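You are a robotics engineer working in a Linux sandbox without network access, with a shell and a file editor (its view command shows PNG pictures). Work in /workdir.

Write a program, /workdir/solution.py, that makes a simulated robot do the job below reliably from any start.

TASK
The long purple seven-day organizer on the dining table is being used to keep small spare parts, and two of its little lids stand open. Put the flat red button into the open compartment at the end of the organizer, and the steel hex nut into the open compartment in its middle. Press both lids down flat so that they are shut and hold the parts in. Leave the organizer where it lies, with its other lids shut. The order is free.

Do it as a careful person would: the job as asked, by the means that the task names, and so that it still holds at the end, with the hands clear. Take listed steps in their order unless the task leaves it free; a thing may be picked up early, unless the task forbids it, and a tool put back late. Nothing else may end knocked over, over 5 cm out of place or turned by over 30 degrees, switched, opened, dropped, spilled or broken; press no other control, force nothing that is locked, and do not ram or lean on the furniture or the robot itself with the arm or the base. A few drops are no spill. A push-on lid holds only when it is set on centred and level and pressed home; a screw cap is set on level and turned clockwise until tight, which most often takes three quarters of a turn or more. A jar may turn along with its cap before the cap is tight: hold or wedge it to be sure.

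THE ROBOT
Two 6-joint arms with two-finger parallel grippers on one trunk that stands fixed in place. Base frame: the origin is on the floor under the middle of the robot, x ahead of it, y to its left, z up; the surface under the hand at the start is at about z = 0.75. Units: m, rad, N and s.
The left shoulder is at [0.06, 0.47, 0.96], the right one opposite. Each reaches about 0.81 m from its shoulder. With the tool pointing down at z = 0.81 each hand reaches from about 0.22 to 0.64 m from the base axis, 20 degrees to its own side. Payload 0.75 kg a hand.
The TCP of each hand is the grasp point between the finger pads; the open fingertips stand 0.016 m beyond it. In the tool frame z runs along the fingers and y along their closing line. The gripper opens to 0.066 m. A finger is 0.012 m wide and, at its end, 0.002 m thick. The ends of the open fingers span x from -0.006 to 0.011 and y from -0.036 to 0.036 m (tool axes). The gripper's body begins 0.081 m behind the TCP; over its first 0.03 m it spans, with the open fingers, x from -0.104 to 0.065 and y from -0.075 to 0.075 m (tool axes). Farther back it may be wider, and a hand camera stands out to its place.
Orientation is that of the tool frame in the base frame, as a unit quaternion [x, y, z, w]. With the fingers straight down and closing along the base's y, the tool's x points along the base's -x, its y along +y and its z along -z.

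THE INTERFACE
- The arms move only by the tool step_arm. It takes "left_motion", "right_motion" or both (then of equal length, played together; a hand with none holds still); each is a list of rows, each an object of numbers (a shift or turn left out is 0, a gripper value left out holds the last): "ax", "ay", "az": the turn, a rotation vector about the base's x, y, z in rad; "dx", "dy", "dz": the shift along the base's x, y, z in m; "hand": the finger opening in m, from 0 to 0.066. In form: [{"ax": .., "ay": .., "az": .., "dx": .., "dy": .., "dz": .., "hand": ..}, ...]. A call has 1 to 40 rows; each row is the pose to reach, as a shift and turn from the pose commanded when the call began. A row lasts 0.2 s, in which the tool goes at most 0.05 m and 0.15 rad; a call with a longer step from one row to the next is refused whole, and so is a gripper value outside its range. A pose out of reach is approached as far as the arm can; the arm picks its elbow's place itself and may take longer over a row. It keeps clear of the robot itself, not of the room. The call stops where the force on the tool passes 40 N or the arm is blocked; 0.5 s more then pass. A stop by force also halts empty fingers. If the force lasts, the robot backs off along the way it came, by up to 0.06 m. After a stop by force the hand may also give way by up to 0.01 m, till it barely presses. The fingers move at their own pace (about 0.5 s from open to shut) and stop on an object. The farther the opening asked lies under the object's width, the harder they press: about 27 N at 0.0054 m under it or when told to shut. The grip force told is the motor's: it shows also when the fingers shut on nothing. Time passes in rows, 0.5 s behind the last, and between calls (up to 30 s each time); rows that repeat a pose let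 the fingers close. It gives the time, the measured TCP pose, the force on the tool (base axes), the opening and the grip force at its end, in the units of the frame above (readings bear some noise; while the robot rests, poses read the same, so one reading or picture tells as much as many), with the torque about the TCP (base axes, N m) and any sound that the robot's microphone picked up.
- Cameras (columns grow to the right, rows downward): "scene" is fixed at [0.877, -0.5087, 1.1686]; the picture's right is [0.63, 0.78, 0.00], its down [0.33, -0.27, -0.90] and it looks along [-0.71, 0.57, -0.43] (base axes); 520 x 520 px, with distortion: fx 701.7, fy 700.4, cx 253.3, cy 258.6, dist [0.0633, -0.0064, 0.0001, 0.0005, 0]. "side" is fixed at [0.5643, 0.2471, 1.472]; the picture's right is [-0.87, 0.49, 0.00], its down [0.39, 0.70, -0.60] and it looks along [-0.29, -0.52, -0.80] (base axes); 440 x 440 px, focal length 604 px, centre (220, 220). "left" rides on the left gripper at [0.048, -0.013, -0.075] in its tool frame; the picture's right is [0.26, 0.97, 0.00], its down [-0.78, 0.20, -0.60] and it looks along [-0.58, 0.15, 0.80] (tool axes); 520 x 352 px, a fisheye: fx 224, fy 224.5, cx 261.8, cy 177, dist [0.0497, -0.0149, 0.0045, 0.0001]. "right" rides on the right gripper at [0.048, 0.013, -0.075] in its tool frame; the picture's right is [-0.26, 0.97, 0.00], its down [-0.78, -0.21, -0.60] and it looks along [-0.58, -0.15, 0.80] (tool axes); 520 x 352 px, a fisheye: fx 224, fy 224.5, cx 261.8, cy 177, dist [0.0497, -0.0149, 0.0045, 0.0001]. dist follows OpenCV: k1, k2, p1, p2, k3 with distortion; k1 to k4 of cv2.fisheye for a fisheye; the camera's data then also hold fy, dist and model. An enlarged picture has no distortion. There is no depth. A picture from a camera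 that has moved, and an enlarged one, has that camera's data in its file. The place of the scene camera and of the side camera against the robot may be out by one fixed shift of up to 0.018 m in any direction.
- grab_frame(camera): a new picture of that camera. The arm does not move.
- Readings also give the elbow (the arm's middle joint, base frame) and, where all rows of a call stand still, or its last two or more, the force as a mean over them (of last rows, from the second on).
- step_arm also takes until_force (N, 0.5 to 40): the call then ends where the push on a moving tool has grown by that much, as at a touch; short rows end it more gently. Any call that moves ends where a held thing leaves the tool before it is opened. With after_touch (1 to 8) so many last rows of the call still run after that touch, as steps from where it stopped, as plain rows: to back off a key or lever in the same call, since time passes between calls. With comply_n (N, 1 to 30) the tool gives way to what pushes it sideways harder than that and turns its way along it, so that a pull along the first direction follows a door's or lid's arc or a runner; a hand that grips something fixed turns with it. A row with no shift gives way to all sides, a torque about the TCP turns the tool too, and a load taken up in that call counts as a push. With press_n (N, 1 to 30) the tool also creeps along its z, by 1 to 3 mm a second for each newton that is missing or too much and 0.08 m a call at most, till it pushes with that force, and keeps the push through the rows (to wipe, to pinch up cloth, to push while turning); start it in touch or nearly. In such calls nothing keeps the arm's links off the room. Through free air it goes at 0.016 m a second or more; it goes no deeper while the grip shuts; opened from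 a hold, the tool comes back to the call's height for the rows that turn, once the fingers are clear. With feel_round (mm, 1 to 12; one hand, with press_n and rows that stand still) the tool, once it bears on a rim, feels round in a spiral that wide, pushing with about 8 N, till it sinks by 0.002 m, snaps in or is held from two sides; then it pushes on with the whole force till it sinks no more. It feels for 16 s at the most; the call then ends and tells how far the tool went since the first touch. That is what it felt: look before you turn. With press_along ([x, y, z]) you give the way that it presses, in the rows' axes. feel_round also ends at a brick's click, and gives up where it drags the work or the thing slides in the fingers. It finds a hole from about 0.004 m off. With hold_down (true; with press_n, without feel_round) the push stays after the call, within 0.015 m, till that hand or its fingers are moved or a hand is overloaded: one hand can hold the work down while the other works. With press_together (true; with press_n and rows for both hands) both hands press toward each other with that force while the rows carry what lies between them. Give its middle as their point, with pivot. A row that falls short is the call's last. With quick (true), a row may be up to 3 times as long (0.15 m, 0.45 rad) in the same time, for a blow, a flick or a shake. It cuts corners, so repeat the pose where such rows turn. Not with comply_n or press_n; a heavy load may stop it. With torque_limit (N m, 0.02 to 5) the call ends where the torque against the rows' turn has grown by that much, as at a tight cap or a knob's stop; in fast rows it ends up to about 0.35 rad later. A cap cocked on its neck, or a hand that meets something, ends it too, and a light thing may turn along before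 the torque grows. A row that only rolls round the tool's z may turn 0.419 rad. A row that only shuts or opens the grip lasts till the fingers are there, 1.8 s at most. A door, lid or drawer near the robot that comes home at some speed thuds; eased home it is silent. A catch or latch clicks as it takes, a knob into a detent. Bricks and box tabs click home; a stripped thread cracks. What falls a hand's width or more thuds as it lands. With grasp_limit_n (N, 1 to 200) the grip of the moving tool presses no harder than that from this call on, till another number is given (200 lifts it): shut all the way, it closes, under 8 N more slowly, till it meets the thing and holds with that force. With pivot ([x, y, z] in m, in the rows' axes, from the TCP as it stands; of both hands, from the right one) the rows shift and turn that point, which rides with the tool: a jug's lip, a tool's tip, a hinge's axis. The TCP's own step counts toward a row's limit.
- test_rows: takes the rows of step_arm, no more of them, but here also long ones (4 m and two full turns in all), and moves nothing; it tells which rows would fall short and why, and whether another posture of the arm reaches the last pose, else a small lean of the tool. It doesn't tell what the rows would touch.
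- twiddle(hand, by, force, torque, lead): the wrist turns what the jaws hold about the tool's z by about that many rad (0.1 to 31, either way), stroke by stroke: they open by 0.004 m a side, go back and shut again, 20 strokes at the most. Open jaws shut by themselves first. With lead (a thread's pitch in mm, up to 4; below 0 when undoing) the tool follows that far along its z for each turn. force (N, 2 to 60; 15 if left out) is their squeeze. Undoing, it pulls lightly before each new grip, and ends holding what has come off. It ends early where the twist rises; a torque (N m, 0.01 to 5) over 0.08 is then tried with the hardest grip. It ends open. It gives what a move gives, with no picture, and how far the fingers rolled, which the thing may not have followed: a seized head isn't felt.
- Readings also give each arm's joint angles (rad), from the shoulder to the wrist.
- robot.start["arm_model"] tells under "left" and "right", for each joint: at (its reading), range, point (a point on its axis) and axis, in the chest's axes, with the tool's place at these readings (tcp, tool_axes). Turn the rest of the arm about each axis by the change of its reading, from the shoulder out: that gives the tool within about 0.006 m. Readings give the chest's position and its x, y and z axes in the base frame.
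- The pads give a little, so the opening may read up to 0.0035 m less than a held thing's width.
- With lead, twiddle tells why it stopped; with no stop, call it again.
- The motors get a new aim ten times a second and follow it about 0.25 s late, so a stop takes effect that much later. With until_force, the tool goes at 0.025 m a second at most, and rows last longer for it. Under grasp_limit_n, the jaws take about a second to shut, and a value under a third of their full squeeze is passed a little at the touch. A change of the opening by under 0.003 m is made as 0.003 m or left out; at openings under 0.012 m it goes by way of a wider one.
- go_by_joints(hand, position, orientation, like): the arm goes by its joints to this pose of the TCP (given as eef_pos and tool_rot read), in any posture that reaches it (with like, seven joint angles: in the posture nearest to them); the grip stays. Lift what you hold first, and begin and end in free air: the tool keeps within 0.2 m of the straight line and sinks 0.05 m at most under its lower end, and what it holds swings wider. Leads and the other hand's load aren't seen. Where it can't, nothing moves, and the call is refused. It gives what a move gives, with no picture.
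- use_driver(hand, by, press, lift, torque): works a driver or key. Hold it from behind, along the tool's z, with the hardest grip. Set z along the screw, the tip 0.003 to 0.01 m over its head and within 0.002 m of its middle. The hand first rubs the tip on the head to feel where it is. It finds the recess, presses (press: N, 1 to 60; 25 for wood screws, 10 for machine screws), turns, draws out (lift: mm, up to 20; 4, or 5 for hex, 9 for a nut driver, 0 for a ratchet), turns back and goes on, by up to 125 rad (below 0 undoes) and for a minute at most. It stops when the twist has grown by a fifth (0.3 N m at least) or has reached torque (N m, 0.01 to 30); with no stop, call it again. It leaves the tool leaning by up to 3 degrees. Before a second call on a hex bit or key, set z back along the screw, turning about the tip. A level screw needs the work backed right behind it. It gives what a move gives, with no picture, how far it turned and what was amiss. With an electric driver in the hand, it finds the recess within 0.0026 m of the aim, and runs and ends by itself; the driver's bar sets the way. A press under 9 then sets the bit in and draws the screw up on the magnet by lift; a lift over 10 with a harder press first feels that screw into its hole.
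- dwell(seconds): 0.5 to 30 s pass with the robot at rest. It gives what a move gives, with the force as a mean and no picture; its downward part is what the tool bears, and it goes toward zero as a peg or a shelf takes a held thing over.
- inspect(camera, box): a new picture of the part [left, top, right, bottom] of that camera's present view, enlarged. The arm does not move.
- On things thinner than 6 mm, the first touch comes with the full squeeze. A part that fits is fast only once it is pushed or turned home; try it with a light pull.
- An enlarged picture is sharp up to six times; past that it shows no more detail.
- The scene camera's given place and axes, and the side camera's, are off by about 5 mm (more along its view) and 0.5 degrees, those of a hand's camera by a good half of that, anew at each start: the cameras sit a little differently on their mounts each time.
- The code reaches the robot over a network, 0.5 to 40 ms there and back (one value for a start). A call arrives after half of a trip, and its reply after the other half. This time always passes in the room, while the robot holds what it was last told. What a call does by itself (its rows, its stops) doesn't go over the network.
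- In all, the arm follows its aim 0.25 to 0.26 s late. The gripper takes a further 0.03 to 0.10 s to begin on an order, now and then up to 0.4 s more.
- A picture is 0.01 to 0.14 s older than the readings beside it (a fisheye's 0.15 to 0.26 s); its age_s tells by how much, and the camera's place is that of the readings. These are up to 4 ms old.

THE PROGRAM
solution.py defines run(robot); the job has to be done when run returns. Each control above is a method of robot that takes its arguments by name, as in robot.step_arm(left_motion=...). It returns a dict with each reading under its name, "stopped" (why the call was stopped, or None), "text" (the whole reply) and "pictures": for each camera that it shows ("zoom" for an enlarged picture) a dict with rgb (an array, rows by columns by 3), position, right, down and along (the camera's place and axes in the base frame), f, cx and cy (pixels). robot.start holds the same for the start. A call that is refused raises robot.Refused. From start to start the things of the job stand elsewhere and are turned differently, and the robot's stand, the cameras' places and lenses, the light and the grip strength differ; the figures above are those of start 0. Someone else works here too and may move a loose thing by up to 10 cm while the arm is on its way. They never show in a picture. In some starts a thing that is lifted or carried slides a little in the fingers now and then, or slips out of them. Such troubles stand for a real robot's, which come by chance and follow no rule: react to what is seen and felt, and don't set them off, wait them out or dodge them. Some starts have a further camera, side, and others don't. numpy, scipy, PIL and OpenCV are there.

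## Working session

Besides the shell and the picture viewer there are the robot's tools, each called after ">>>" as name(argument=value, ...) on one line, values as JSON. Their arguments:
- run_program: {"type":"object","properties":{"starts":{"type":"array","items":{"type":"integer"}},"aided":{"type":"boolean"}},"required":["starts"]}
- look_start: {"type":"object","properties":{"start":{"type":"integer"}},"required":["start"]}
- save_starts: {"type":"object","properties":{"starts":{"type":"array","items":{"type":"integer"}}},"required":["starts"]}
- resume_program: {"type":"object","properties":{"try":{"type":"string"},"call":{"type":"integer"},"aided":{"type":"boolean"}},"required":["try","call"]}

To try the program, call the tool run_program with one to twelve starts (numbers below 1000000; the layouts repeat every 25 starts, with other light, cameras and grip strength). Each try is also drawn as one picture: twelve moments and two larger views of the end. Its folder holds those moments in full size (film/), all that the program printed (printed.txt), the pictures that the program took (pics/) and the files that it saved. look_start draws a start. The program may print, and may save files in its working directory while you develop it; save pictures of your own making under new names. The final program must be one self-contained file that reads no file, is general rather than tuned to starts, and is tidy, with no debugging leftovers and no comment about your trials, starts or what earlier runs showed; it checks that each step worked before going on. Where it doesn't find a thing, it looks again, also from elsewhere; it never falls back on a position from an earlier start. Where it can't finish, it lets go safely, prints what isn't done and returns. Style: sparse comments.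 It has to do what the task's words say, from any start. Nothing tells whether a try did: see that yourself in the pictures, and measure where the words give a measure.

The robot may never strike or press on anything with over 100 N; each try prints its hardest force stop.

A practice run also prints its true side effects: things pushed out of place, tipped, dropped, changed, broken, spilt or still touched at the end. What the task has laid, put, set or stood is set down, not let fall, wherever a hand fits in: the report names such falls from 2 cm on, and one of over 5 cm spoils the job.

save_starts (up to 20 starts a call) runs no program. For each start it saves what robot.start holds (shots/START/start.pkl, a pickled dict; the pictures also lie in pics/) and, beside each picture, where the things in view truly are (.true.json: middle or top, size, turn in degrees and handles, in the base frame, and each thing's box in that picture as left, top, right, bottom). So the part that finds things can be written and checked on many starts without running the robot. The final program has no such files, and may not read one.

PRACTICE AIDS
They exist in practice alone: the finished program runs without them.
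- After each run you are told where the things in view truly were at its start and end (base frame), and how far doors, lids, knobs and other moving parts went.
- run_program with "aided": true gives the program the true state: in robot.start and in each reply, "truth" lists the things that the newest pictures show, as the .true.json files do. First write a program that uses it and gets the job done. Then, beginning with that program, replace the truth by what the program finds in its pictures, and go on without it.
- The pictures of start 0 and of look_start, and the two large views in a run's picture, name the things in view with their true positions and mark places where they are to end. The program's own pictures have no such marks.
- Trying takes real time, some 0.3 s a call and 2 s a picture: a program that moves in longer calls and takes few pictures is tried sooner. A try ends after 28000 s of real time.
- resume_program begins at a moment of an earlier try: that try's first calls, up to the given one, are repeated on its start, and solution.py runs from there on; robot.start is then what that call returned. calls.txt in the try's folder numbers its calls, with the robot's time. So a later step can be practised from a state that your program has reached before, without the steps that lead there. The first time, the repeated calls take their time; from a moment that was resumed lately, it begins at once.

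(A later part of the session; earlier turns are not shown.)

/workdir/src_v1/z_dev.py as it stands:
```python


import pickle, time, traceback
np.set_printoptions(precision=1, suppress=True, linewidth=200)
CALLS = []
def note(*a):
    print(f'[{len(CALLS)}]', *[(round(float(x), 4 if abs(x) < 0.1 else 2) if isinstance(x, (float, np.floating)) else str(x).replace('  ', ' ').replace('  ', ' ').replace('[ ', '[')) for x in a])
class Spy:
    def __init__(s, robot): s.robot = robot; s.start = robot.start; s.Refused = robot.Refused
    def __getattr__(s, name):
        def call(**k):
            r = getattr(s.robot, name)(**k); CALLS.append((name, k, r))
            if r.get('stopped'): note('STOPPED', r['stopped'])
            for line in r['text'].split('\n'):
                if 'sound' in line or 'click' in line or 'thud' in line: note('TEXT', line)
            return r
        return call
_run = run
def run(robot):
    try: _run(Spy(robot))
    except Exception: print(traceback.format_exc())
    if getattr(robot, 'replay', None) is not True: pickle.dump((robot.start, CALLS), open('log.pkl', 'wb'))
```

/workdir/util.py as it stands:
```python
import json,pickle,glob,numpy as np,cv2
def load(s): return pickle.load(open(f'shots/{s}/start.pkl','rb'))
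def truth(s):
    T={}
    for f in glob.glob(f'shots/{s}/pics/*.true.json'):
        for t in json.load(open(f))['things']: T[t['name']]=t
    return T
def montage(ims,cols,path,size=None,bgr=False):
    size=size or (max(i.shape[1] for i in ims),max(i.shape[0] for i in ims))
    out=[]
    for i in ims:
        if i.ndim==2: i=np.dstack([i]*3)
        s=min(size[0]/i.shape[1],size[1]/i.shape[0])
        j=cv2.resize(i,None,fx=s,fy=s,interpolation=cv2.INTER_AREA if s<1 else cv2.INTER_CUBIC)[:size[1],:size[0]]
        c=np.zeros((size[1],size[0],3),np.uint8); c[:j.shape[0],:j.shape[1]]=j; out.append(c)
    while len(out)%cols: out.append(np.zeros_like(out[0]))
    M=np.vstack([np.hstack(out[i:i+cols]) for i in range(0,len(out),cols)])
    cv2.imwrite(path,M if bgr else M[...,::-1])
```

```bash
cd /workdir && cat src/d_job.py src/z_dev.py build.sh
```

```text
# ---------------------------------------------------------------- the job

def leaning(yaw, lean_x, lean_y):
    """The tool pointing down, turned by yaw, its tips then swung toward x and y (degrees)."""
    return turn(np.array([lean_y, -lean_x, 0]) * DEG) @ turn(yaw * DEG * UP) @ DOWN


def at_height(T, z):
    return shifted(T, (z - T[2, 3]) * UP)


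@functools.lru_cache(64)
def gripper_points(opening):
    return np.vstack([wire(s, 1.5 * MM) for s in blades(opening)]
                     + [wire(s, 12 * MM) for s in fingers(opening)[2:] + GRIPPER_BODY])


def hand_points(opening, part=None, held=None):
    return np.vstack([gripper_points(opening)] + ([apply(held, part.rim())] if part else []))


def seat(R, points, cell, spare=1.5 * MM):
    """Lowest pose of the tips, in the organizer's frame, that keeps the points off the cell's walls."""
    P = points @ R.T
    for z in np.arange(CELL_FLOOR + 0.5 * MM - P[:, 2].min(), 0.1, 0.5 * MM):
        height = P[:, 2] + z
        sunk, beside = P[height < 24.5 * MM], P[height < LID_TOP + 0.5 * MM]
        if not len(sunk):
            return None
        by_lid = (height < 0.082) & (np.abs(P[:, 1]) < 0.025)
        lid_room = 23.5 * MM + (height[by_lid] - HINGE[2]).clip(0) * np.tan((LID_OPEN - 90) * DEG) - P[by_lid, 0]
        low = np.array([-21 * MM - sunk[:, 0].min(),
                        max(-16.5 * MM - sunk[:, 1].min(), -19.2 * MM - beside[:, 1].min())])
        high = np.array([min(21 * MM - sunk[:, 0].max(), lid_room.min()),
                         min(16.5 * MM - sunk[:, 1].max(), 19.2 * MM - beside[:, 1].max())])
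        if (high - low).min() >= 2 * spare:
            return pose(R, cell_middle(cell) + np.r_[(low + high) / 2, z])


class Job:
    WIDE = (130, 0, 400, 270)
    CARRY = 25 * MM
    FRONT = -70 * MM  # a lane along the organizer's front

    def __init__(self, robot):
        self.robot, self.belief = robot, Belief()
        self.hands = [Hand(robot, side, self.belief) for side in ('left', 'right')]
        self.lids, self.lost = None, True
        self.button = Part('red button', 21.2 * MM, 4 * MM)
        self.nut = Part('hex nut', 19 * MM, 10 * MM, hole=10 * MM)

    @property
    def frame(self):
        return self.belief.organizer()

    def local(self, T):
        return inv(self.frame) @ T

    def cell_under(self, place):
        x, y, _ = self.local(place)[:3, 3]
        cell = round(y / PITCH) + MIDDLE
        return cell if -34 * MM < x < 24 * MM and 0 <= cell < 7 else None

    # -- looking

    def search_organizer(self, view, lid_sets):
        best = (250, None, None)
        for place, lids in spot_organizer(view, np.array([0.48, 0, TABLE_Z]), 0.4, np.arange(0, 360, 6) * DEG, lid_sets):
            seen, _, share, count = fit_organizer(view, np.eye(4), inv(place) @ view.pose, lids,
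                                                  [0.02, 0.02, 0.01, 0.02, 0.02, 0.1], (10, 6, 4, 3))
            if share > 0.7 and count > best[0]:
                best = (count, place @ inv(seen), lids)
        return best[1:]

    def overviews(self):
        fixed = [camera for camera in ('scene', 'side') if camera in self.robot.start['pictures']]
        for camera in fixed:
            yield View(self.robot.grab_frame(camera=camera)['pictures'][camera])
        for hand in self.hands:
            self.park(hand)
        for camera in fixed:
            yield View(self.robot.grab_frame(camera=camera)['pictures'][camera])
        for hand in self.hands:
            self.use(hand)
            for x, y, lean in ((0.42, 0.1, 20), (0.45, 0.25, 20), (0.40, 0.0, 30)):
                hand.move([pose(leaning(0, lean, 0), (x, hand.outward * y, TABLE_Z + 0.22))], opening=WIDE_OPEN)
                hand.calibrate()
                yield hand.picture()

    def find_organizer(self):
        sets = [self.lids] if self.lids else [[LID_OPEN * (k in (MIDDLE, end)) for k in range(7)] for end in (6, 0)]
        for view in self.overviews():
            place, lids = self.search_organizer(view, sets)
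            if place is not None:
                self.belief.set_organizer(at_height(place, TABLE_Z), [0.012, 0.012, 0.012, 0.7 * DEG])
                self.lids, self.lost = lids, False
                return
        raise Trouble('the organizer was not found')

    def look(self, hand, region=WIDE, needed=False):
        """A picture from the hand; where it shows the organizer, the hand's pose is corrected by it."""
        view = hand.picture(region)
        screens = list(view.screens)
        if hand.part:
            view.screens.append(apply(inv(hand.mount) @ hand.held, box((-12, 12), (-12, 12), (0, 10))))
        spread, guess = [8 * MM] * 3 + [3 * DEG] * 3, self.local(hand.tip)
        fit = fit_organizer(view, guess, hand.mount, self.lids, spread, (12, 8, 6, 4, 3))
        if fit[2] < 0.8:
            fit = max(fit, fit_organizer(view, guess, hand.mount, self.lids, spread), key=lambda f: f[2])
        if region is None:
            yaws = self.belief.x[3] + np.arange(-30, 31, 3) * DEG
            for place, _ in spot_organizer(view, self.frame[:3, 3], 0.26, yaws, [self.lids])[:2]:
                other = fit_organizer(view, inv(place) @ hand.tip, hand.mount, self.lids, spread, (14, 10, 6, 4, 3))
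                if other[2] > fit[2] + 0.04 and other[3] > 150:
                    fit = other
        seen, cov, share, count = fit
        note('look', hand.side, 'share', share, count, 'jump', gap(guess, seen)[:3] / MM, gap(guess, seen)[3:] / DEG, 'tip', seen[:3, 3] / MM)
        view.screens = screens
        if share > 0.65 and count > 90:
            self.belief.observe(hand.side, hand.read, seen, cov)
            view.pose = hand.tip @ hand.mount
        elif needed and region:
            return self.look(hand, None, needed)
        elif needed:
            self.lost = True
            raise Trouble('the organizer was not seen where it was expected')
        return view

    def find(self, part, view, middle, half):
        """The part's pose on the level square about middle, or None."""
        spread = [3 * MM, 3 * MM, 3 * MM, 1e-4, 1e-4, 0.15 if part.hole else 1e-4]
        cover = [apply(self.frame, s) for s in walls() + organizer(self.lids)[1:]]
        for score, place in part.spot(view, middle, half):
            fits = [part.fit(view, place @ pose(turn(yaw * DEG * UP)), spread, cover)
                    for yaw in ((0, 20, 40) if part.hole else (0,))]
            place, share, count = max(fits, key=lambda f: f[2])
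            note('find', part.name, score, share, count, self.local(place)[:3, 3] / MM)
            if score > 0.1 and share > 0.7 and count > 30:
                return place
        return None

    def search(self, hand, part, view):
        """Looks for the part on the table and on the lids, making sure of it in an enlarged picture."""
        for middle, half in (([-0.1, self.local(hand.tip)[1, 3], 0], 0.22), (LID_TOP * UP, 0.14)):
            for _, place in part.spot(view, apply(self.frame, middle), half)[:3]:
                if middle[2] and self.cell_under(place) is None:
                    continue
                place = self.find(part, hand.close_up(place[:3, 3]), place[:3, 3], 0.012)
                if place is not None:
                    return place
        return None

    def survey(self, part):
        """Looks for the part from one place after another."""
        last = self.local(part.place)[1, 3] if part.place is not None else 0.9 * cell_middle(part.cell)[1] - 0.03
        part.place = None
        spots = [(-0.06, np.clip(last, -0.12, 0.12), 0)]
        spots += [(x, last + y, 0) for y in (0, 0.14, -0.14) for x in (-0.13, -0.04)]
        spots += [(0.04, last, 0), (0.04, last - 0.1, 70), (0.04, last + 0.1, -70), (-0.19, last, 0)]
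        for k, (x, y, yaw) in enumerate(spots):
            spot = apply(self.frame, [x, y, 0.17])
            hand = min(self.hands, key=lambda h: norm(spot - h.points[1]))
            goal = self.least_lean(hand, spot, yaw)[0]
            if hand.reaches(goal):
                self.travel(hand, goal, WIDE_OPEN)
                hand.calibrate()
                part.place = self.search(hand, part, self.look(hand, None, needed=k == 0))
                if part.place is not None:
                    return True
        return False

    # -- moving

    def obstacles(self):
        """The organizer, and room for whatever stands behind it, in the organizer's frame."""
        return [planes(s) for s in organizer(self.lids) + [box((95, 400), (-400, 400), (0, 90))]]

    def room(self, T, points, obstacles=None):
        return clearance(obstacles or self.obstacles(), apply(self.local(T), points))

    def travel(self, hand, goal, opening=None, speed=0.12):
        """To the goal by the lowest way that is free; a part is carried low."""
        self.use(hand)
        start, obstacles = hand.tip, self.obstacles()
        points = hand_points(max(hand.opening, opening or 0), hand.part, hand.held)
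        need = min(12 * MM, 0.7 * self.room(start, points), 0.7 * self.room(goal, points))
        levels = np.r_[[self.CARRY, 0.038] if hand.part else [], np.arange(0.045, 0.16, 0.015)] + self.frame[2, 3]
        for level, detour in itertools.product(levels, (False, True)):
            ends = [at_height(T, max(level, T[2, 3])) for T in (start, goal)]
            lane = [shifted(T, min(0, self.FRONT - self.local(T)[0, 3]) * self.frame[:3, 0]) for T in ends] * detour
            way = [start, ends[0], *lane, ends[1], goal]
            way = [A for A, B in zip(way, way[1:]) if norm(gap(A, B)) > 1e-4] + [goal]
            if all(self.room(between(A, B, t), points, obstacles) > need
                   for A, B in zip(way, way[1:]) for t in np.linspace(0, 1, 16)):
                break
        note('travel', hand.side, (level - self.frame[2, 3]) / MM, detour, need / MM, level=1)
        hand.move(way[1:] or way, speed, opening)

    def park(self, hand):
        goal = pose(DOWN, (0.30, hand.outward * 0.33, TABLE_Z + 0.22))
        if norm(gap(hand.tip, goal)[:3]) > 0.04:
            low = max(0, TABLE_Z + 0.11 - hand.tip[2, 3])
            hand.move([shifted(hand.tip, low * UP), goal], 0.12)

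    def use(self, hand):
        for other in self.hands:
            if other is not hand:
                self.park(other)

    def least_lean(self, hand, spot, yaw=0):
        """A pose of the tips at spot that leans away from the shoulder no more than the reach asks."""
        out = (spot - hand.points[1])[:2]
        for lean in range(0, 56, 2):
            T = pose(self.frame[:3, :3] @ leaning(yaw, *(lean * self.frame[:2, :2].T @ out / norm(out))), spot)
            if hand.stretch(T) < hand.STRETCH - 2 * MM:
                break
        return T, lean

    # -- picking

    def plan_grasp(self, hand, part, place):
        """Cheapest (cost, pose, opening, way up) with both fingertips level on the surface beside the part."""
        own = np.arctan2(place[1, 0], place[0, 0]) / DEG + 30 if part.hole else 0
        out = place[:2, 3] - hand.points[1, :2]
        outward = np.arctan2(out[1], out[0]) / DEG
        options = []
        for step, lean in itertools.product(range(0, 360, 10), range(0, 48, 4)):
            twisted = abs((own + step - outward + 180) % 360 - 180)
            skew = abs((step + 30) % 60 - 30) if part.hole else 0
            R = turn((own + step) * DEG * UP) @ leaning(0, lean, 0)
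            low = 5 * MM * R[:, 0]
            T = pose(R, place[:3, 3] - [*(low[:2] * min(1, lean / 30)), low[2]])
            if twisted < 130 and max(hand.stretch(shifted(T, z * UP)) for z in (0, 0.05)) < hand.STRETCH:
                cost, width = lean + 0.1 * twisted + (40 + skew) * (skew > 0), part.width + 3 * MM * (skew > 0)
                for gape, spare, extra in ((14, 4, 0), (8, 4, 12), (8, 2, 40), (8, 0, 80)):
                    options += [(cost + extra + slant, T, width + gape * MM, way, spare * MM)
                                for way, slant in ((UP, 0), (R[:, 2] / R[2, 2], 10))]
        obstacles = self.obstacles()
        for cost, T, opening, way, spare in sorted(options, key=lambda o: o[0]):
            P = hand_points(opening)
            P = P[apply(T, P)[:, 2] > place[2, 3] + 7 * MM]
            if all(self.room(shifted(T, z * way), P, obstacles) > spare for z in (0, 0.008, 0.016, 0.024, 0.05)) \
                    and hand.reaches(T):
                return cost, T, opening, way
        return None

    def refit(self, hand, part):
        place = self.find(part, hand.close_up(part.place[:3, 3]), part.place[:3, 3], 0.02)
        if place is None:
            raise Trouble(f'the {part.name} is not where it was seen')
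        part.place = place

    def pick(self, hand, part):
        def plan():
            found = self.plan_grasp(hand, part, part.place)
            if found is None:
                raise Trouble(f'the {hand.side} hand cannot get at the {part.name}')
            return found[1:]

        def above(height):
            return pose(grasp[:3, :3], part.place[:3, 3] + offset + height * way)

        grasp, opening, way = plan()
        self.travel(hand, shifted(grasp, 0.05 * way), opening)
        hand.calibrate()
        self.look(hand)
        self.refit(hand, part)
        grasp, opening, way = plan()
        offset = grasp[:3, 3] - part.place[:3, 3]
        hand.move([above(0.045), above(0.018)], 0.05, opening)
        self.look(hand)
        self.refit(hand, part)
        for _ in range(3):
            if norm(gap(hand.tip, above(hand.tip[2, 3] - grasp[2, 3]))[:2]) > 6 * MM:
                hand.move([at_height(hand.tip, grasp[2, 3] + 0.018), above(0.018)], 0.04)
            hand.move([above(6 * MM)], 0.03, fine=True)
            hand.settle(above(5 * MM), 1.6 * MM)
            hand.touch_down(above(0))
            self.refit(hand, part)
            miss = gap(above(0), hand.tip)
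            note('down', miss[:3] / MM, 'in tip', apply(inv(hand.tip), part.place[:3, 3]) / MM, 'lean', grasp[:3, 2] / DEG)
            if norm(miss[:2]) < 3.5 * MM and miss[2] < 3 * MM:
                break
        hand.grip(0.0)
        note('grip', hand.opening, hand.reply[hand.side + '_finger_force'])
        hand.part, hand.held = part, inv(hand.tip) @ part.place
        hand.held[1, 3] = 0
        if part.hole and hand.opening < part.width + 0.5 * MM:
            skew = np.arctan2(hand.held[1, 1], hand.held[1, 0])
            hand.held = hand.held @ pose(turn(((skew + 30 * DEG) % (60 * DEG) - 30 * DEG) * UP))
        hand.move([shifted(hand.tip, 0.018 * way)], 0.04)
        self.check_hold(hand)

    def check_hold(self, hand):
        """Measures how the part sits in the fingers, where it may have slid."""
        part = hand.part
        if hand.opening < part.width - 6 * MM:
            raise Trouble(f'the {part.name} is not in the fingers')
        view, best = hand.close_up(hand.tip[:3, 3]), (hand.held, 0.6)
        slides = sorted(itertools.product((0, -3, 3, -6, 6), (0, 3, 6, -3), (0, -4, 4)), key=norm)
        for x, z, pitch in slides:
            guess = hand.tip @ twist(np.array([x * MM, 0, z * MM, 0, pitch * 5 * DEG, 0])) @ hand.held
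            place, share, count = part.fit(view, guess, [2 * MM] * 3 + [0.07, 0.07, 0.15 if part.hole else 1e-4])
            held = inv(hand.tip) @ place
            if share > best[1] and count > 20 and abs(apply(held, part.height / 2 * UP)[1]) < 2.5 * MM:
                best = (held, share)
            if best[1] > 0.8:
                break
        hand.held = best[0]
        part.place = hand.tip @ hand.held
        note('held', hand.opening, best[1], (x, z, pitch), hand.held[:3, 3] / MM, hand.held[:3, 2] / DEG)

    # -- placing

    def plan_seat(self, hand, part, held):
        """Cheapest (cost, pose in the organizer's frame), the fingers closing across the organizer."""
        points = hand_points(part.width + 3 * MM, part, held)
        options = []
        for yaw, lean_x, lean_y in itertools.product((90, -90), range(-4, 40, 4), range(-36, 40, 4)):
            R = leaning(yaw, lean_x, lean_y)
            if hand.stretch(self.frame @ pose(R, cell_middle(part.cell) + 0.02 * UP)) < hand.STRETCH:
                T = seat(R, points, part.cell)
                if T is not None:
                    fall = apply(T @ held, part.height / 2 * UP)[2] - part.height / 2 - CELL_FLOOR
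                    tilt = np.arccos((T @ held)[2, 2].clip(-1, 1)) / DEG
                    twisted = (self.frame @ T)[1, 0] * hand.outward < 0
                    options.append((2 * fall / MM + 40 * (fall > 17 * MM) + 0.3 * np.hypot(lean_x, lean_y)
                                    + 0.2 * tilt + 6 * twisted + 6 * (lean_x < 4), T))
        body = np.vstack([wire(s, 0.01) for s in GRIPPER_BODY])
        for cost, T in sorted(options, key=lambda o: o[0]):
            if self.room(self.frame @ T, body) > 8 * MM and apply(T, body)[:, 2].min() > 0.03 \
                    and hand.reaches(self.frame @ T):
                return cost, T
        return None

    def plan_both(self, hand, part, place):
        grasp = self.plan_grasp(hand, part, place)
        placing = grasp and self.plan_seat(hand, part, inv(grasp[1]) @ place)
        return grasp[0] + placing[0] if placing else np.inf

    def put(self, hand, part):
        def aim(R, height):
            """The pose over the seat with the lowest point at this height, or the seat itself."""
            points = hand_points(part.width + 3 * MM, part, hand.held)
            T = seat(R, points, part.cell)
            if T is None:
                raise Trouble(f'the {part.name} does not fit in as it is held')
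            return self.frame @ at_height(T, max(T[2, 3], height - (points @ R.T)[:, 2].min()))

        plan = self.plan_seat(hand, part, hand.held)
        if plan is None:
            raise Trouble(f'the {hand.side} hand cannot reach the compartment')
        R = plan[1][:3, :3]
        note('seat', plan[1][:3, 3] / MM, R[:, 2] / DEG)
        for _ in range(3):
            before = self.frame
            self.travel(hand, shifted(aim(R, self.CARRY), self.FRONT * self.frame[:3, 0]), speed=0.08)
            self.look(hand, None, needed=True)
            self.check_hold(hand)
            if norm(gap(before, self.frame)[:3]) < 0.02:
                break
        over = aim(R, LID_TOP + 9 * MM)
        hand.move([shifted(over, -0.058 * self.frame[:3, 0])], 0.04)
        self.look(hand, needed=True)
        over = aim(R, LID_TOP + 9 * MM)
        hand.move([shifted(over, -0.045 * self.frame[:3, 0]), over], 0.05)
        for height, tolerance in ((LID_TOP + 3 * MM, 1.5 * MM), (21 * MM, 1.2 * MM), (0, None)):
            for _ in range(3):
                self.look(hand, needed=True)
                self.check_hold(hand)
                goal = aim(self.local(hand.tip)[:3, :3], height)
                miss = gap(hand.tip, goal)[:3]
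                note('step', height / MM, miss / MM)
                if norm(miss[:2]) > 0.015:
                    raise Trouble('the organizer has moved')
                if height > LID_TOP or norm(miss[:2]) < 2.5 * MM:
                    break
                hand.move([at_height(goal, hand.tip[2, 3])], 0.02, fine=True, touching=not tolerance)
            hand.move([goal], 0.025, fine=True, touching=not tolerance)
            if tolerance:
                hand.settle(goal, tolerance)
        self.look(hand, needed=True)
        self.check_hold(hand)
        x, y, z = self.local(part.place)[:3, 3] - cell_middle(part.cell)
        note('part at', np.array([x, y, z]) / MM, 'miss', gap(goal, hand.tip)[:3] / MM)
        if abs(x) > 13 * MM or abs(y) > 8 * MM or z > 23 * MM:
            raise Trouble(f'the {part.name} did not go down into the compartment')
        hand.grip(part.width + 3 * MM)
        hand.part = None
        hand.move([shifted(hand.tip, d * UP) for d in (0.004, 0.035)], 0.03)

    def over_cell(self, hand, cell):
        return self.least_lean(hand, apply(self.frame, cell_middle(cell) + [0.005, 0, 0.1]))[0]

    def is_inside(self, hand, part):
        for again in (False, True):
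            if again:
                self.travel(hand, self.over_cell(hand, part.cell), WIDE_OPEN)
            view = self.look(hand, needed=True)
            place = self.find(part, view, apply(self.frame, cell_middle(part.cell) + CELL_FLOOR * UP), 0.014)
            if place is not None and self.cell_under(place) == part.cell:
                return True
        return False

    def set_down(self, hand, place):
        """Sets the held part level on the table."""
        part, goal = hand.part, place @ inv(hand.held)
        self.travel(hand, shifted(goal, 0.02 * UP), speed=0.08)
        self.look(hand)
        hand.move([shifted(goal, 6 * MM * UP)], 0.03, fine=True)
        hand.touch_down(goal)
        hand.grip(part.width + 12 * MM)
        hand.part, part.place = None, place
        hand.rise(0.05)

    def free_places(self, hand):
        """Level poses in front of the organizer at which the hand can set its part down."""
        other = self.nut if hand.part is self.button else self.button
        points, obstacles = hand_points(hand.part.width + 12 * MM), self.obstacles()
        for x, y, yaw in itertools.product((-0.08, -0.11, -0.14), np.arange(-0.12, 0.13, 0.04), range(0, 360, 20)):
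            place = self.frame @ pose(turn(yaw * DEG * UP), (x, y, 0))
            goal = place @ inv(hand.held)
            if place[0, 3] > 0.37 and (other.place is None or norm((other.place - place)[:2, 3]) > 0.06) \
                    and goal[0, 0] < -0.3 and self.room(goal, points, obstacles) > 0.012:
                yield place, goal

    def put_back(self, hand, taker=None):
        """Sets the held part down close by, or else where the taker reaches it well."""
        def cost(option):
            place, goal = option
            if taker is None:
                return norm(gap(hand.tip, goal) * [1, 1, 1, 0.1, 0.1, 0.1])
            return max(norm((place[:3, 3] - h.points[1])[:2]) for h in self.hands) + 0.01 * norm(gap(hand.tip, goal))

        for place, goal in sorted(self.free_places(hand), key=cost):
            if hand.reaches(shifted(goal, 0.03 * UP)) and (not taker or self.plan_both(taker, hand.part, place) < np.inf):
                return self.set_down(hand, place)
        raise Trouble(f'there is no place to set the {hand.part.name} down')

    def recover(self):
        """Frees the hands after a step has failed: a held part is set down, and they rise."""
        for hand in self.hands:
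            hand.send([hand.command])
            if hand.part and hand.opening < hand.part.width - 6 * MM:
                hand.part.place, hand.part = hand.tip @ hand.held, None
            if hand.part:
                if self.cell_under(hand.tip) is not None:
                    hand.rise(max(0, 0.038 - self.local(hand.tip)[2, 3]))
                self.put_back(hand)
            elif self.local(hand.tip)[2, 3] < 0.09:
                hand.rise(0.1 - self.local(hand.tip)[2, 3])
        if self.lost:
            self.find_organizer()

    def stow(self, part):
        """One go at getting the part into its compartment; True once it is there."""
        if not self.survey(part):
            raise Trouble(f'the {part.name} was not found')
        if self.cell_under(part.place) == part.cell:
            return True
        costs = [self.plan_both(hand, part, part.place) for hand in self.hands]
        note('costs', part.name, np.array(costs))
        if min(costs) == np.inf:
            hand, taker = sorted(self.hands, key=lambda h: (self.plan_grasp(h, part, part.place) or [np.inf])[0])
            self.pick(hand, part)
            self.put_back(hand, taker)
            return False
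        hand = self.hands[int(np.argmin(costs))]
        self.pick(hand, part)
        self.put(hand, part)
        return self.is_inside(hand, part) or not self.survey(part)

    # -- lids

    def finger_at(self, hand, cell, x, z, R=None):
        """The shut fingers with their lowest corner at x and z, over the middle line of the cell's lid."""
        corner = apply(self.frame, cell_middle(cell) + [x, 0, z])
        if R is None:
            R = self.least_lean(hand, corner + 6 * MM * self.frame[:3, 0])[0][:3, :3]
        P = np.vstack(blades(0)) @ R.T
        return pose(R, corner - P[np.argmin(P @ (UP + 0.15 * self.frame[:3, 0]))])

    def on_arc(self, hand, cell, angle, R=None):
        a, radius = angle * DEG, 44 * MM
        x, _, z = HINGE + [-radius * np.cos(a) + 2.3 * MM * np.sin(a), 0, radius * np.sin(a) + 2.3 * MM * np.cos(a)]
        return self.finger_at(hand, cell, x, z, R)

    def shut(self, cell):
        """Draws the lid over with the shut fingers and presses it until it clicks."""
        hand = min(self.hands, key=lambda h: norm(apply(self.frame, cell_middle(cell)) - h.points[1]))
        self.lids[cell] = LID_OPEN
        hand.clicked = False
        points = hand_points(0)

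        def behind():
            for x in np.arange(0.046, 0.08, 0.002):
                T = self.finger_at(hand, cell, x, 0.066)
                if self.room(T, points, [planes(lid(cell, LID_OPEN))]) > 7 * MM:
                    break
            return T

        self.travel(hand, self.over_cell(hand, cell), 0.0)
        self.look(hand, None, needed=True)
        self.travel(hand, shifted(behind(), 0.028 * UP), speed=0.06)
        self.look(hand)
        hand.move([behind()], 0.04)
        self.look(hand)
        note('lid', hand.side, behind()[:3, 2] / DEG)
        hand.move([self.finger_at(hand, cell, self.local(hand.tip)[0, 3] - 0.036, 0.073)]
                  + [self.on_arc(hand, cell, a) for a in (70, 60, 50, 40, 30, 20)], 0.04, touching=True)
        self.lids[cell] = 18
        self.look(hand, needed=True)
        goal = self.on_arc(hand, cell, 8)
        hand.move([goal], 0.03)
        hand.settle(goal, 1.2 * MM)
        self.lids[cell] = 6
        self.look(hand, needed=True)
        goal = self.on_arc(hand, cell, 0, hand.tip[:3, :3])
        hand.move([goal], 0.02, fine=True, touching=True)
        note('touch', gap(goal, hand.tip)[:3] / MM)
        self.lids[cell] = 0
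        q = hand.q
        for force in range(4, 44, 4):
            hand.bear_down(q, force)
            if hand.clicked:
                break
        self.look(hand)
        note('pressed', gap(goal, hand.tip)[:3] / MM)
        self.belief.loosen_organizer(2 * MM, 0.5 * DEG)
        hand.rise(0.05)
        self.look(hand)
        return hand.clicked

    def attempt(self, step, argument, tries):
        for _ in range(tries):
            try:
                if step(argument):
                    return True
            except Trouble as trouble:
                print('Trying again:', trouble)
                self.recover()
        return False

    def run(self):
        self.find_organizer()
        self.nut.cell, self.button.cell = MIDDLE, 6 if self.lids[6] else 0
        for part in (self.button, self.nut):
            if not self.attempt(self.stow, part, 8):
                print(f'Not done: the {part.name} is not in its compartment.')
            elif not self.attempt(self.shut, part.cell, 3):
                print(f'Not done: the lid over the {part.name} has not clicked shut.')
        for hand in self.hands:
            self.park(hand)


def run(robot):
    Job(robot).run()



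import pickle, time, traceback
np.set_printoptions(precision=1, suppress=True, linewidth=200)
CALLS = []
NOTES = []
def note(*a, level=0):
    NOTES.append(' '.join([f'{"  " * level}[{len(CALLS)}]'] + [str(round(float(x), 4 if abs(x) < 0.1 else 3 if abs(x) < 1 else 2)) if isinstance(x, (float, np.floating)) else ' '.join(str(x).split()).replace('[ ', '[') for x in a]))
class Spy:
    def __init__(s, robot): s.robot = robot; s.start = robot.start; s.Refused = robot.Refused
    def __getattr__(s, name):
        def call(**k):
            r = getattr(s.robot, name)(**k); CALLS.append((name, k, r))
            if r.get('stopped'): note('STOPPED', r['stopped'])
            if r.get('heard'): note('HEARD', r['heard'])
            return r
        return call
_run = run
def run(robot):
    try: _run(Spy(robot))
    except Exception: print(traceback.format_exc()); note('CRASH', traceback.format_exc())
    if getattr(robot, 'replay', None) is not True:
        pickle.dump((robot.start, CALLS), open('log.pkl', 'wb'))
        open('notes.txt', 'w').write('\n'.join(NOTES) + '\n')
cat src/a_geom.py src/b_vision.py src/c_hand.py src/d_job.py src/z_dev.py > solution.py; python3 -m py_compile solution.py
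```

```bash
cd /workdir && cat an8.py lagdata.py ed.py summ.py jumps.py && ls runs && python3 an8.py | tail -40
```

```text
import pickle; from solution import *; from util import load
np.set_printoptions(precision=1,suppress=True,linewidth=200)
D=[e for e in pickle.load(open('lag.pkl','rb')) if e['z']>0.785 and e['n']>3]
class R: start=load(0)
H={s:Hand(R,s,Belief()) for s in('left','right')}
for key in sorted({(e['run'],e['side']) for e in D}):
    E=[e for e in D if (e['run'],e['side'])==key]; h=H[key[1]]; A=[];b=[];jj=[]
    if len(E)<12: continue
    for e in E:
        T,J=h.fk(e['q']); Rm=T[:3,:3]; B=np.zeros((6,6)); B[:3,:3]=np.eye(3); B[3:,3:]=Rm; B[:3,3:]=np.cross(Rm.T,Rm@TIP).T
        G=-np.linalg.solve(J,B)
        for j in range(6):
            if abs(e['dq'][j])>0.008 and abs(e['back'][j])>0.004:
                s=np.sign(e['back'][j]); row=np.zeros(18); row[:6]=G[j]; g=(e['r']/0.55 if j==1 else 1); row[6+j]=s*g; row[12+j]=g; A.append(row); b.append(e['lag'][j]); jj.append(j)
    A=np.array(A);b=np.array(b)*1e3;jj=np.array(jj); w=np.ones(len(b))
    for _ in range(8):
        x=np.linalg.solve(A.T@(A*w[:,None])+np.diag([.05]*12+[.1]*6),A.T@(w*b)); r=b-A@x; w=1/(1+(r/4)**2)
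    st=pickle.load(open(f'runs/{key[0]}/log.pkl','rb'))[0]
    print(key[0][4:],key[1][0],'d',x[:6],'fr',x[6:12],'st',x[12:],'res',np.array([1.48*np.median(np.abs(r[jj==j])) for j in range(6)]),'| start',np.array(st[key[1]+'_eef_pos'])*1e3,untwist(pose(Rotation.from_quat(st[key[1]+'_tool_rot']).as_matrix().T@DOWN))[3:]*1e3)
# per free move: joint angles, last heading, lag = ik(command) - q; rebuilt from the logged rows
import glob,pickle,sys
from solution import *
def collect(d):
    st,C=pickle.load(open(d+'/log.pkl','rb'))
    class R: start=st
    H={s:Hand(R,s,Belief()) for s in('left','right')}; tcp=pose(p=-TIP); out=[]
    for i,(n,k,r) in enumerate(C):
        if n!='step_arm': continue
        (s,rows),=[(a[:-7],b) for a,b in k.items() if a.endswith('_motion')]; h=H[s]; c0=h.command@tcp; q0=h.q; qs=[h.ik(h.command,h.q)]
        for w in rows:
            h.command=pose(turn([w['ax'],w['ay'],w['az']])@c0[:3,:3],c0[:3,3]+[w['dx'],w['dy'],w['dz']])@inv(tcp); qs.append(h.ik(h.command,qs[-1]))
        h.take(r)
        if r['stopped']: h.command=h.read; continue
        qs=np.array(qs); back=qs[-1]-qs[max(0,len(qs)-6)]
        out.append(dict(run=d[5:],i=i+1,side=s,q=h.q,dq=h.q-q0,back=back,lag=qs[-1]-h.q,n=len(rows),r=norm((apply(h.read,h.wrist)-h.points[1])[:2]),st=norm(apply(h.read,h.wrist)-h.points[1]),stc=norm(apply(h.command,h.wrist)-h.points[1]),z=h.read[2,3],tip=h.read,cart=gap(h.read,h.command),F=np.array(r[s+'_contact_force']),hand=rows[-1].get('hand')))
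    return out
if __name__=='__main__':
    D=[e for p in sys.argv[1:] for d in sorted(glob.glob(f'runs/{p}*')) for e in collect(d)]
    pickle.dump(D,open('lag.pkl','wb')); print(len(D))
def sub(path, old, new):
    path='/workdir/'+path
    s=open(path).read(); assert s.count(old)==1, (path, old, s.count(old)); open(path,'w').write(s.replace(old,new))
def between(path, a, b, new):
    path='/workdir/'+path
    s=open(path).read(); assert s.count(a)==1,(a,s.count(a)); i=s.index(a); j=s.index(b,i+1); open(path,'w').write(s[:i]+new+s[j:])
import sys,re,glob,pickle,numpy as np
for pat in sys.argv[1:]:
  for d in sorted(glob.glob(f'runs/{pat}*')):
    L=open(d+'/notes.txt').read().split('\n'); out=[]
    num=lambda s:[float(x) for x in re.findall(r'-?\d+\.?\d*(?:e-?\d+)?',s)]
    F=[np.linalg.norm(num(l.split(' F ')[1])[:3]) for l in L if ' F ' in l]
    sh=[num(l.split('share')[1])[0] for l in L if 'look' in l and num(l.split('share')[1])[1]>60]
    held=[num(l.split('held')[1])[1] for l in L if '] held' in l]
    for i,l in enumerate(L):
        c=l.split(']')[0].strip()+']'
        if '] down' in l: out.append(c+'down'+str(num(l.split('down')[1])[:3]))
        if '] part at' in l: out.append('at'+str(num(l.split('part at')[1])[:3]))
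        if '] bear' in l and l.endswith('True') and float(l.split()[2])>3: out.append('click'+l.split()[2]+' F%.0f'%np.linalg.norm(num(l.split('off')[1])[3:6]))
        if 'STOPPED' in l or 'CRASH' in l or ('HEARD' in l and 'click' not in l): out.append(l[:110])
        if 'mount' in l: out.append('m'+l.split()[-1])
    print(d[5:],f'Fmax {max(F):.0f} share min {min(sh):.2f} n<.7 {sum(s<.7 for s in sh)} held min {min(held or [0]):.2f}',' '.join(out).replace(', ',','))
import sys,re,glob,numpy as np
num=lambda s:[float(x) for x in re.findall(r'-?\d+\.?\d*(?:e-?\d+)?',s)]
for pat in sys.argv[1:]:
  for d in sorted(glob.glob(f'runs/{pat}*')):
    out=[]
    for l in open(d+'/notes.txt'):
        if '] look' in l:
            n=num(l); j=np.array(n[3:6])
            if n[1]>.55 and n[2]>90 and n[11]<70 and (np.abs(j).max()>4): out.append(f'[{n[0]:.0f}]{l.split()[2][0]} j{j.round().astype(int).tolist()} at{np.round(n[9:12]).astype(int).tolist()}')
        if '] move' in l:
            n=num(l); j=np.array(n[2:5])
            if np.abs(j).max()>5: out.append(f'[{n[0]:.0f}]miss{j.round().astype(int).tolist()}')
    print(d[5:],' '.join(out).replace(', ',','))
002_start0
003_start1
003_start8
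004_start0
005_start1
006_start0
006_start7
007_start0
007_start7
008_start14
008_start2
008_start3
008_start4
start0 r d [  1.3   1.3   3.6  -9.6 -15.7  -1.5] fr [ 1.5 21.1  8.3  2.6  3.1  2.1] st [ -0.2 -24.   -6.1  -1.3  -2.9   0.7] res [1.3 2.2 5.3 1.  3.9 4. ] | start [ 352.7 -287.   993.1] [-6. -8.  2.]
start7 l d [ -1.5   0.1   6.   13.8 -13.    1.2] fr [ 0.8 22.1  5.5 -0.2 -1.3  0. ] st [  1.7 -30.3  -1.1  -0.8  -1.7   0.6] res [1.4 2.4 5.5 2.1 5.4 4. ] | start [ 357.8  216.7 1066. ] [  8. -10.  -2.]
start14 l d [ -1.2  -0.8   8.7  12.2 -15.2   0.2] fr [ 2.9 23.   3.8  2.7  3.4  4.1] st [  1.8 -30.6  -8.6  -1.3   3.    0.1] res [0.8 5.2 9.  2.7 8.9 2.5] | start [ 354.2  223.8 1064.7] [ 8. -6.  0.]
start2 r d [  1.3   0.5   7.9 -10.8 -18.9   0.6] fr [ 1.8 23.5  7.2  1.2  0.8  3.2] st [ -1.1 -25.2  -9.8  -1.1   3.1  -0.3] res [1.4 2.4 5.5 1.6 3.4 2.7] | start [ 440.3 -267.1 1001.4] [ -6. -10.   2.]
start3 r d [ -2.7   1.4   8.1  -5.5 -18.6  -4.8] fr [ 2.1 21.8  6.5  2.6  3.6  2.1] st [  6.7 -31.9  -4.1  -1.5   1.9   2.4] res [2.6 2.1 2.9 1.2 3.6 4.3] | start [ 428.4 -334.  1044. ] [ -2. -10.   2.]
start4 r d [  0.5  -0.3   3.2 -11.7 -12.5   0.6] fr [ 2.6 24.9  8.  -0.3  3.4  1.1] st [ -1.2 -23.5  -7.9   0.2  -1.2  -0.3] res [1.5 2.9 5.7 2.9 5.4 3.3] | start [ 316.4 -273.9 1081.8] [-4. -6.  0.]
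```

```bash
cd /workdir && cat fake.py && cat dry.py && cat mont.py
```

```text
# offline stand-in with ideal kinematics and a ray caster; only for catching logic errors
import sys,copy,time; from util import *
import solution as S
from solution import *
def prism(poly,z0,z1):
    e=np.roll(poly,-1,0)-poly; n=np.c_[e[:,1],-e[:,0],0*e[:,0]]; n/=norm(n,axis=1)[:,None]
    n*=np.sign(((poly-poly.mean(0))*n[:,:2]).sum(1))[:,None]
    return np.vstack([n,UP,-UP]),np.r_[(n[:,:2]*poly).sum(1),z1,-z0]
def put(T,pl):
    n=pl[0]@T[:3,:3].T; return n,pl[1]+n@T[:3,3]
a=np.arange(7)*60*DEG+30*DEG; C=np.c_[np.cos(a),np.sin(a)]/np.cos(30*DEG)
NUT=[prism(np.array([C[k]*.0095,C[k+1]*.0095,C[k+1]*.005,C[k]*.005]),0,.01) for k in range(6)]
a=np.arange(24)*np.pi/12; BUT=[prism(np.c_[np.cos(a),np.sin(a)]*.011,0,.004)]
class Refused(Exception): pass
class Fake:
    replay=True; Refused=Refused
    def __init__(s,n,events=()):
        s.start=st=load(n); T=truth(n); s.events=list(events); s.n=0; s.log=[]
        o=T['evening pill organizer']['centre']; s.O=pose(p=[o[0],o[1],.75]); s.lids=[0,0,0,110,0,0,110]; s.latched=set()
        s.P={k:pose(turn(T[m]['yaw']*DEG*UP),[*T[m]['centre'][:2],.75]) for k,m in(('nut','hex nut'),('button','lost button'))}
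        s.H={d:Hand(s,d,Belief()) for d in('left','right')}
        s.mount={d:inv(h.read)@View(st['pictures'][d]).pose for d,h in s.H.items()}
        s.open={d:.066 for d in s.H}; s.held={d:None for d in s.H}; s.worst=1
    W={'nut':.019,'button':.022}
    def drop(s,k):
        T=s.P[k]; l=apply(inv(s.O),T[:3,3]); c=round(l[1]/PITCH)+3; z=0
        if -.034<l[0]<.024 and 0<=c<7: z=.002 if s.lids[c]>60 else LID_TOP
        s.log.append(f'{k} falls {(l[2]-z)/MM:.0f} to {l[:2]/MM}'); s.P[k]=pose(turn(np.arctan2(T[1,0],T[0,0])*UP),[*T[:2,3],.75+z])
    def step_arm(s,**k):
        (d,rows),=[(a[:-7],b) for a,b in k.items() if a.endswith('_motion')]; h=s.H[d]; tcp=pose(p=-TIP); c0=h.command@tcp; heard=None; stopped=None; s.n+=1
        assert 1<=len(rows)<=40; last=c0
        for r in rows:
            c=pose(turn([r['ax'],r['ay'],r['az']])@c0[:3,:3],c0[:3,3]+[r['dx'],r['dy'],r['dz']]); g=gap(last,c); last=c
            assert norm(g[:3])<=.05 and norm(g[3:])<=.15 and 0<=r.get('hand',0)<=.066
            h.command=c@inv(tcp); qc=h.ik(h.command,h.q); lo=qc-h.lead(qc,np.ones(6)); hi=qc-h.lead(qc,-np.ones(6)); q=h.q.clip(lo,hi); T=h.fk(q)[0]
            P=apply(inv(s.O)@T,np.vstack([wire(b,2*MM) for b in blades(s.open[d])])); low=P[np.argmin(P[:,2])]; cell=round(low[1]/PITCH)+3; floor=0
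            if -.034<low[0]<.024 and 0<=cell<7 and (s.lids[cell]<60): floor=LID_TOP
            if s.open[d]<.002 and 0<=cell<7 and low[2]<.078 and s.lids[cell]>0 and norm(low[[0,2]]-[.024,.025])<.056:
                ang=np.arctan2(low[2]-LID_TOP,.024-low[0])/DEG
                if s.lids[cell]-25<ang<s.lids[cell]: s.lids[cell]=max(ang,0.01)
            if low[2]<floor:
                if floor and floor-low[2]>.012 and cell not in s.latched: s.latched.add(cell); s.lids[cell]=0; heard='click'
                if floor and floor-low[2]>.003: q=h.q; T=h.fk(q)[0]
                else: q=h.ik(shifted(T,(floor-low[2])*UP),q); T=h.fk(q)[0]
            h.q,h.read=q,T
            if s.open[d]>.002 or low[2]>.085:
                pts=hand_points(s.open[d]); room=clearance([planes(b) for b in walls()+organizer(s.lids)[1:]],apply(inv(s.O)@T,pts))
                if room<-0.0005 and room<s.worst: s.log.append(f'HIT {room/MM:.1f} call {len(S.CALLS)}'); s.worst=room
            if 'hand' in r:
                w=r['hand']
                if s.held[d] and w>s.W[s.held[d][0]]: k0=s.held[d][0]; s.held[d]=None; s.drop(k0)
                for n,p in s.P.items():
                    l=apply(inv(T),p[:3,3])
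                    if not s.held[d] and w<s.W[n]<s.open[d] and abs(l[0])<.008 and abs(l[1])<s.open[d]/2 and -.005<l[2]<.005: H=inv(T)@p; H[1,3]=0; s.held[d]=[n,H]
                s.open[d]=s.W[s.held[d][0]]-.001 if s.held[d] else w
            if s.held[d]: s.P[s.held[d][0]]=T@s.held[d][1]
            for e in list(s.events):
                out=e(s,d,T)
                if out:
                    s.events.remove(e); s.log.append(f'event {out} call {len(S.CALLS)}')
                    if out=='slip': stopped='the held thing left the tool'; h.command=T
            if stopped: break
        R=dict(stopped=stopped,text='',pictures={})
        if heard: R['heard']=heard
        for d,h in s.H.items(): R.update({d+'_joint angles':np.insert(h.q,2,0),d+'_eef_pos':apply(h.read,-TIP),d+'_gripper_width':s.open[d],d+'_contact_force':[0,0,0],d+'_moment':[0,0,0],d+'_finger_force':0})
        return R
    def render(s,cam,T,rays):
        D=rays@T[:3,:3].T; e=T[:3,3]; sol=[]
        for b in walls()+organizer(s.lids)[1:]+[box((-24,24),(-127,127),(0,2))]: sol.append((put(s.O,planes(b)),(110,55,160),apply(s.O,b)))
        sol+=[(put(s.P['nut'],p),(200,200,195),apply(s.P['nut'],box((-12,12),(-12,12),(0,10)))) for p in NUT]+[(put(s.P['button'],p),(190,50,40),apply(s.P['button'],box((-12,12),(-12,12),(0,5)))) for p in BUT]
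        for d,h in s.H.items(): sol+=[(put(h.read,planes(b)),(25,25,25),apply(h.read,b)) for b in fingers(s.open[d])]
        t=np.where(D[:,2]<0,(.75-e[2])/np.minimum(D[:,2],-1e-9),9); col=np.tile([170.,115,65],(len(D),1)); U=D/norm(D,axis=1)[:,None]
        for (n,dd),c,V in sol:
            m=V.mean(0)-e; r=norm(V-V.mean(0),axis=1).max(); I=np.nonzero(U@m>np.sqrt(max(m@m-r*r,0)) if m@m>r*r else np.ones(len(D)))[0]
            al=D[I]@n.T; tt=(dd-n@e)/np.where(np.abs(al)<1e-12,1e-12,al); tin=np.where(al<0,tt,0); f=tin.argmax(1); t0=tin.max(1)
            hit=(t0<np.where(al>=0,tt,9).min(1))&(t0<t[I]); t[I[hit]]=t0[hit]; z=(e[2]+D[I[hit],2]*t0[hit]-.75)
            col[I[hit]]=np.array(c)*(0.6+0.4*n[f[hit],2:3]+.1*n[f[hit],:1])*(np.where(z<.0025,.5,np.where(z<.0265,.7,1))[:,None] if c[2]==160 else 1)
        return col
    def shot(s,cam,box=None):
        pic=dict(s.start['pictures'][cam]); T=s.H[cam].read@s.mount[cam] if cam in s.H else View(pic).pose; hh,ww=pic['rgb'].shape[:2]
        def ray(u,v):
            xy=np.stack([(u-pic['cx'])/pic['f'],(v-pic['cy'])/pic.get('fy',pic['f'])],-1); r=norm(xy,axis=-1,keepdims=True)+1e-9
            if pic.get('model')=='fisheye':
                a=r.copy()
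                for _ in range(6): a=r/(1+sum(k*a**(2*i+2) for i,k in enumerate(pic['dist'])))
                return np.concatenate([xy/r*np.sin(a),np.cos(a)],-1)
            if 'dist' in pic: xy=xy/(1+pic['dist'][0]*r**2)
            return np.concatenate([xy,1+0*r],-1)
        if box:
            c=ray(np.array(box[::2],float),np.array(box[1::2],float)); c=c[:,:2]/np.maximum(c[:,2:],.2); f=520/np.abs(c[1]-c[0]).max(); m=c.mean(0)
            pic=dict(f=f,cx=260-f*m[0],cy=260-f*m[1]); hh=ww=520
        u,v=np.meshgrid(np.arange(ww)+.5,np.arange(hh)+.5)
        pic.update(rgb=s.render(cam,T,ray(u,v).reshape(-1,3)).reshape(hh,ww,3).astype(np.uint8),position=T[:3,3],right=T[:3,0],down=T[:3,1],along=T[:3,2])
        return dict(text='',pictures={'zoom' if box else cam:pic})
    def grab_frame(s,camera): return s.shot(camera)
    def inspect(s,camera,box): return s.shot(camera,box)
def move_part(k,dist,by):
    def e(s,d,T):
        if norm(T[:3,3]-s.P[k][:3,3])<dist: s.P[k]=shifted(s.P[k],by); return 'moved '+k
    return e
def move_box(k,by,yaw=0):
    def e(s,d,T):
        if s.held[d] and s.held[d][0]==k and T[2,3]>.77:
            N=pose(turn(yaw*DEG*UP),s.O[:3,3]+by)
            for n,p in s.P.items():
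                if n!=k and p[2,3]>.751: s.P[n]=N@inv(s.O)@p
            s.O=N; return 'moved organizer'
    return e
def slip(k,xrel):
    def e(s,d,T):
        if s.held[d] and s.held[d][0]==k and T[2,3]>.77 and T[0,3]-s.O[0,3]>xrel: s.held[d]=None; s.open[d]=0; s.drop(k); return 'slip'
    return e
def slide(k,by):
    def e(s,d,T):
        if s.held[d] and s.held[d][0]==k and T[2,3]>.77: s.held[d][1]=twist(np.array(by,float))@s.held[d][1]; return 'slide'
    return e
CASES={'none':lambda:[],
 'far':lambda:[move_part('button',.12,[-.03,.08,0]),move_part('nut',.12,[0,-.09,0])],
 'near':lambda:[move_part('button',.03,[-.02,.04,0]),move_part('nut',.008,[-.03,.02,0])],
 'box':lambda:[move_box('button',[0.01,.036,0]),move_box('nut',[0.02,-.08,0],15)],
 'slip':lambda:[slip('button',-.2),slip('nut',-.04),slip('nut',-.005)],
 'slide':lambda:[slide('button',[.004,0,0,0,.3,0]),slide('nut',[-.003,0,.004,0,-.3,0])]}
if __name__=='__main__':
    n,case=int(sys.argv[1]),sys.argv[2]; t0=time.time(); F=Fake(n,CASES[case]()); S.run(F)
    if hasattr(S,'NOTES'): open(f'/tmp/notes_{n}_{case}.txt','w').write('\n'.join(S.NOTES))
    print(n,case,'END',{k:apply(inv(F.O),p[:3,3])/MM for k,p in F.P.items()},F.lids[3::3],F.latched,F.n,f'{time.time()-t0:.0f}s',F.log)
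import sys,time; from util import *
from solution import *
def dry(s):
    st=load(s);T=truth(s); t0=time.time()
    class R: start=st; Refused=Exception
    J=Job(R); o=T['evening pill organizer']['centre']; J.belief.set_organizer(pose(p=[o[0],o[1],.75]),[.01]*4); J.lids=[0,0,0,110,0,0,110]
    J.nut.cell,J.button.cell=3,6
    out=f'{s} {o[:2]}'
    for P,n in((J.button,'lost button'),(J.nut,'hex nut')):
        c=T[n]['centre']; P.place=pose(turn(T[n]['yaw']*DEG*UP),[c[0],c[1],.75]); ok=False
        for h in J.hands:
            g=J.plan_grasp(h,P,P.place); p=g and J.plan_seat(h,P,inv(g[1])@P.place)
            if p: ok=True; out+=f' | {n[0]} {h.side[0]} g{g[0]:.0f} lean{np.arccos(-g[1][2,2])/DEG:.0f} s{p[0]:.0f} lean{np.arcsin(p[1][:2,2])/DEG} fall{(p[1]@inv(g[1])@P.place)[2,3]/MM-2:.0f}'
        if not ok:
            h,t=J.hands[::-1]; g=J.plan_grasp(h,P,P.place); h.part=P; h.held=inv(g[1])@P.place; h.read=g[1]
            J.set_down=lambda h,pl: print('   relay',pl[:3,3]/MM,J.plan_both(t,P,pl)); J.put_back(h,t); h.part=None
        J.lids[P.cell]=0
    print(out,f'{time.time()-t0:.0f}s')
for s in map(int,sys.argv[1:]): dry(s)
import sys,pickle,cv2,numpy as np
from util import montage
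# usage: mont.py run:call[,call..] ... (call = the number in square brackets in notes.txt)
ims=[]
for a in sys.argv[1:]:
    run,cs=a.split(':'); st,C=pickle.load(open(f'runs/{run}/log.pkl','rb'))
    for c in cs.split(','):
        c=int(c)
        while not C[c-1][2]['pictures']: c+=1
        im=np.ascontiguousarray(list(C[c-1][2]['pictures'].values())[0]['rgb']); cv2.putText(im,f'{run[4:]} {c}',(5,25),0,0.8,(255,255,0),2); ims.append(im)
montage(ims,min(4,len(ims)),'m.png',(360,360) if len(ims)>2 else (600,600))
```

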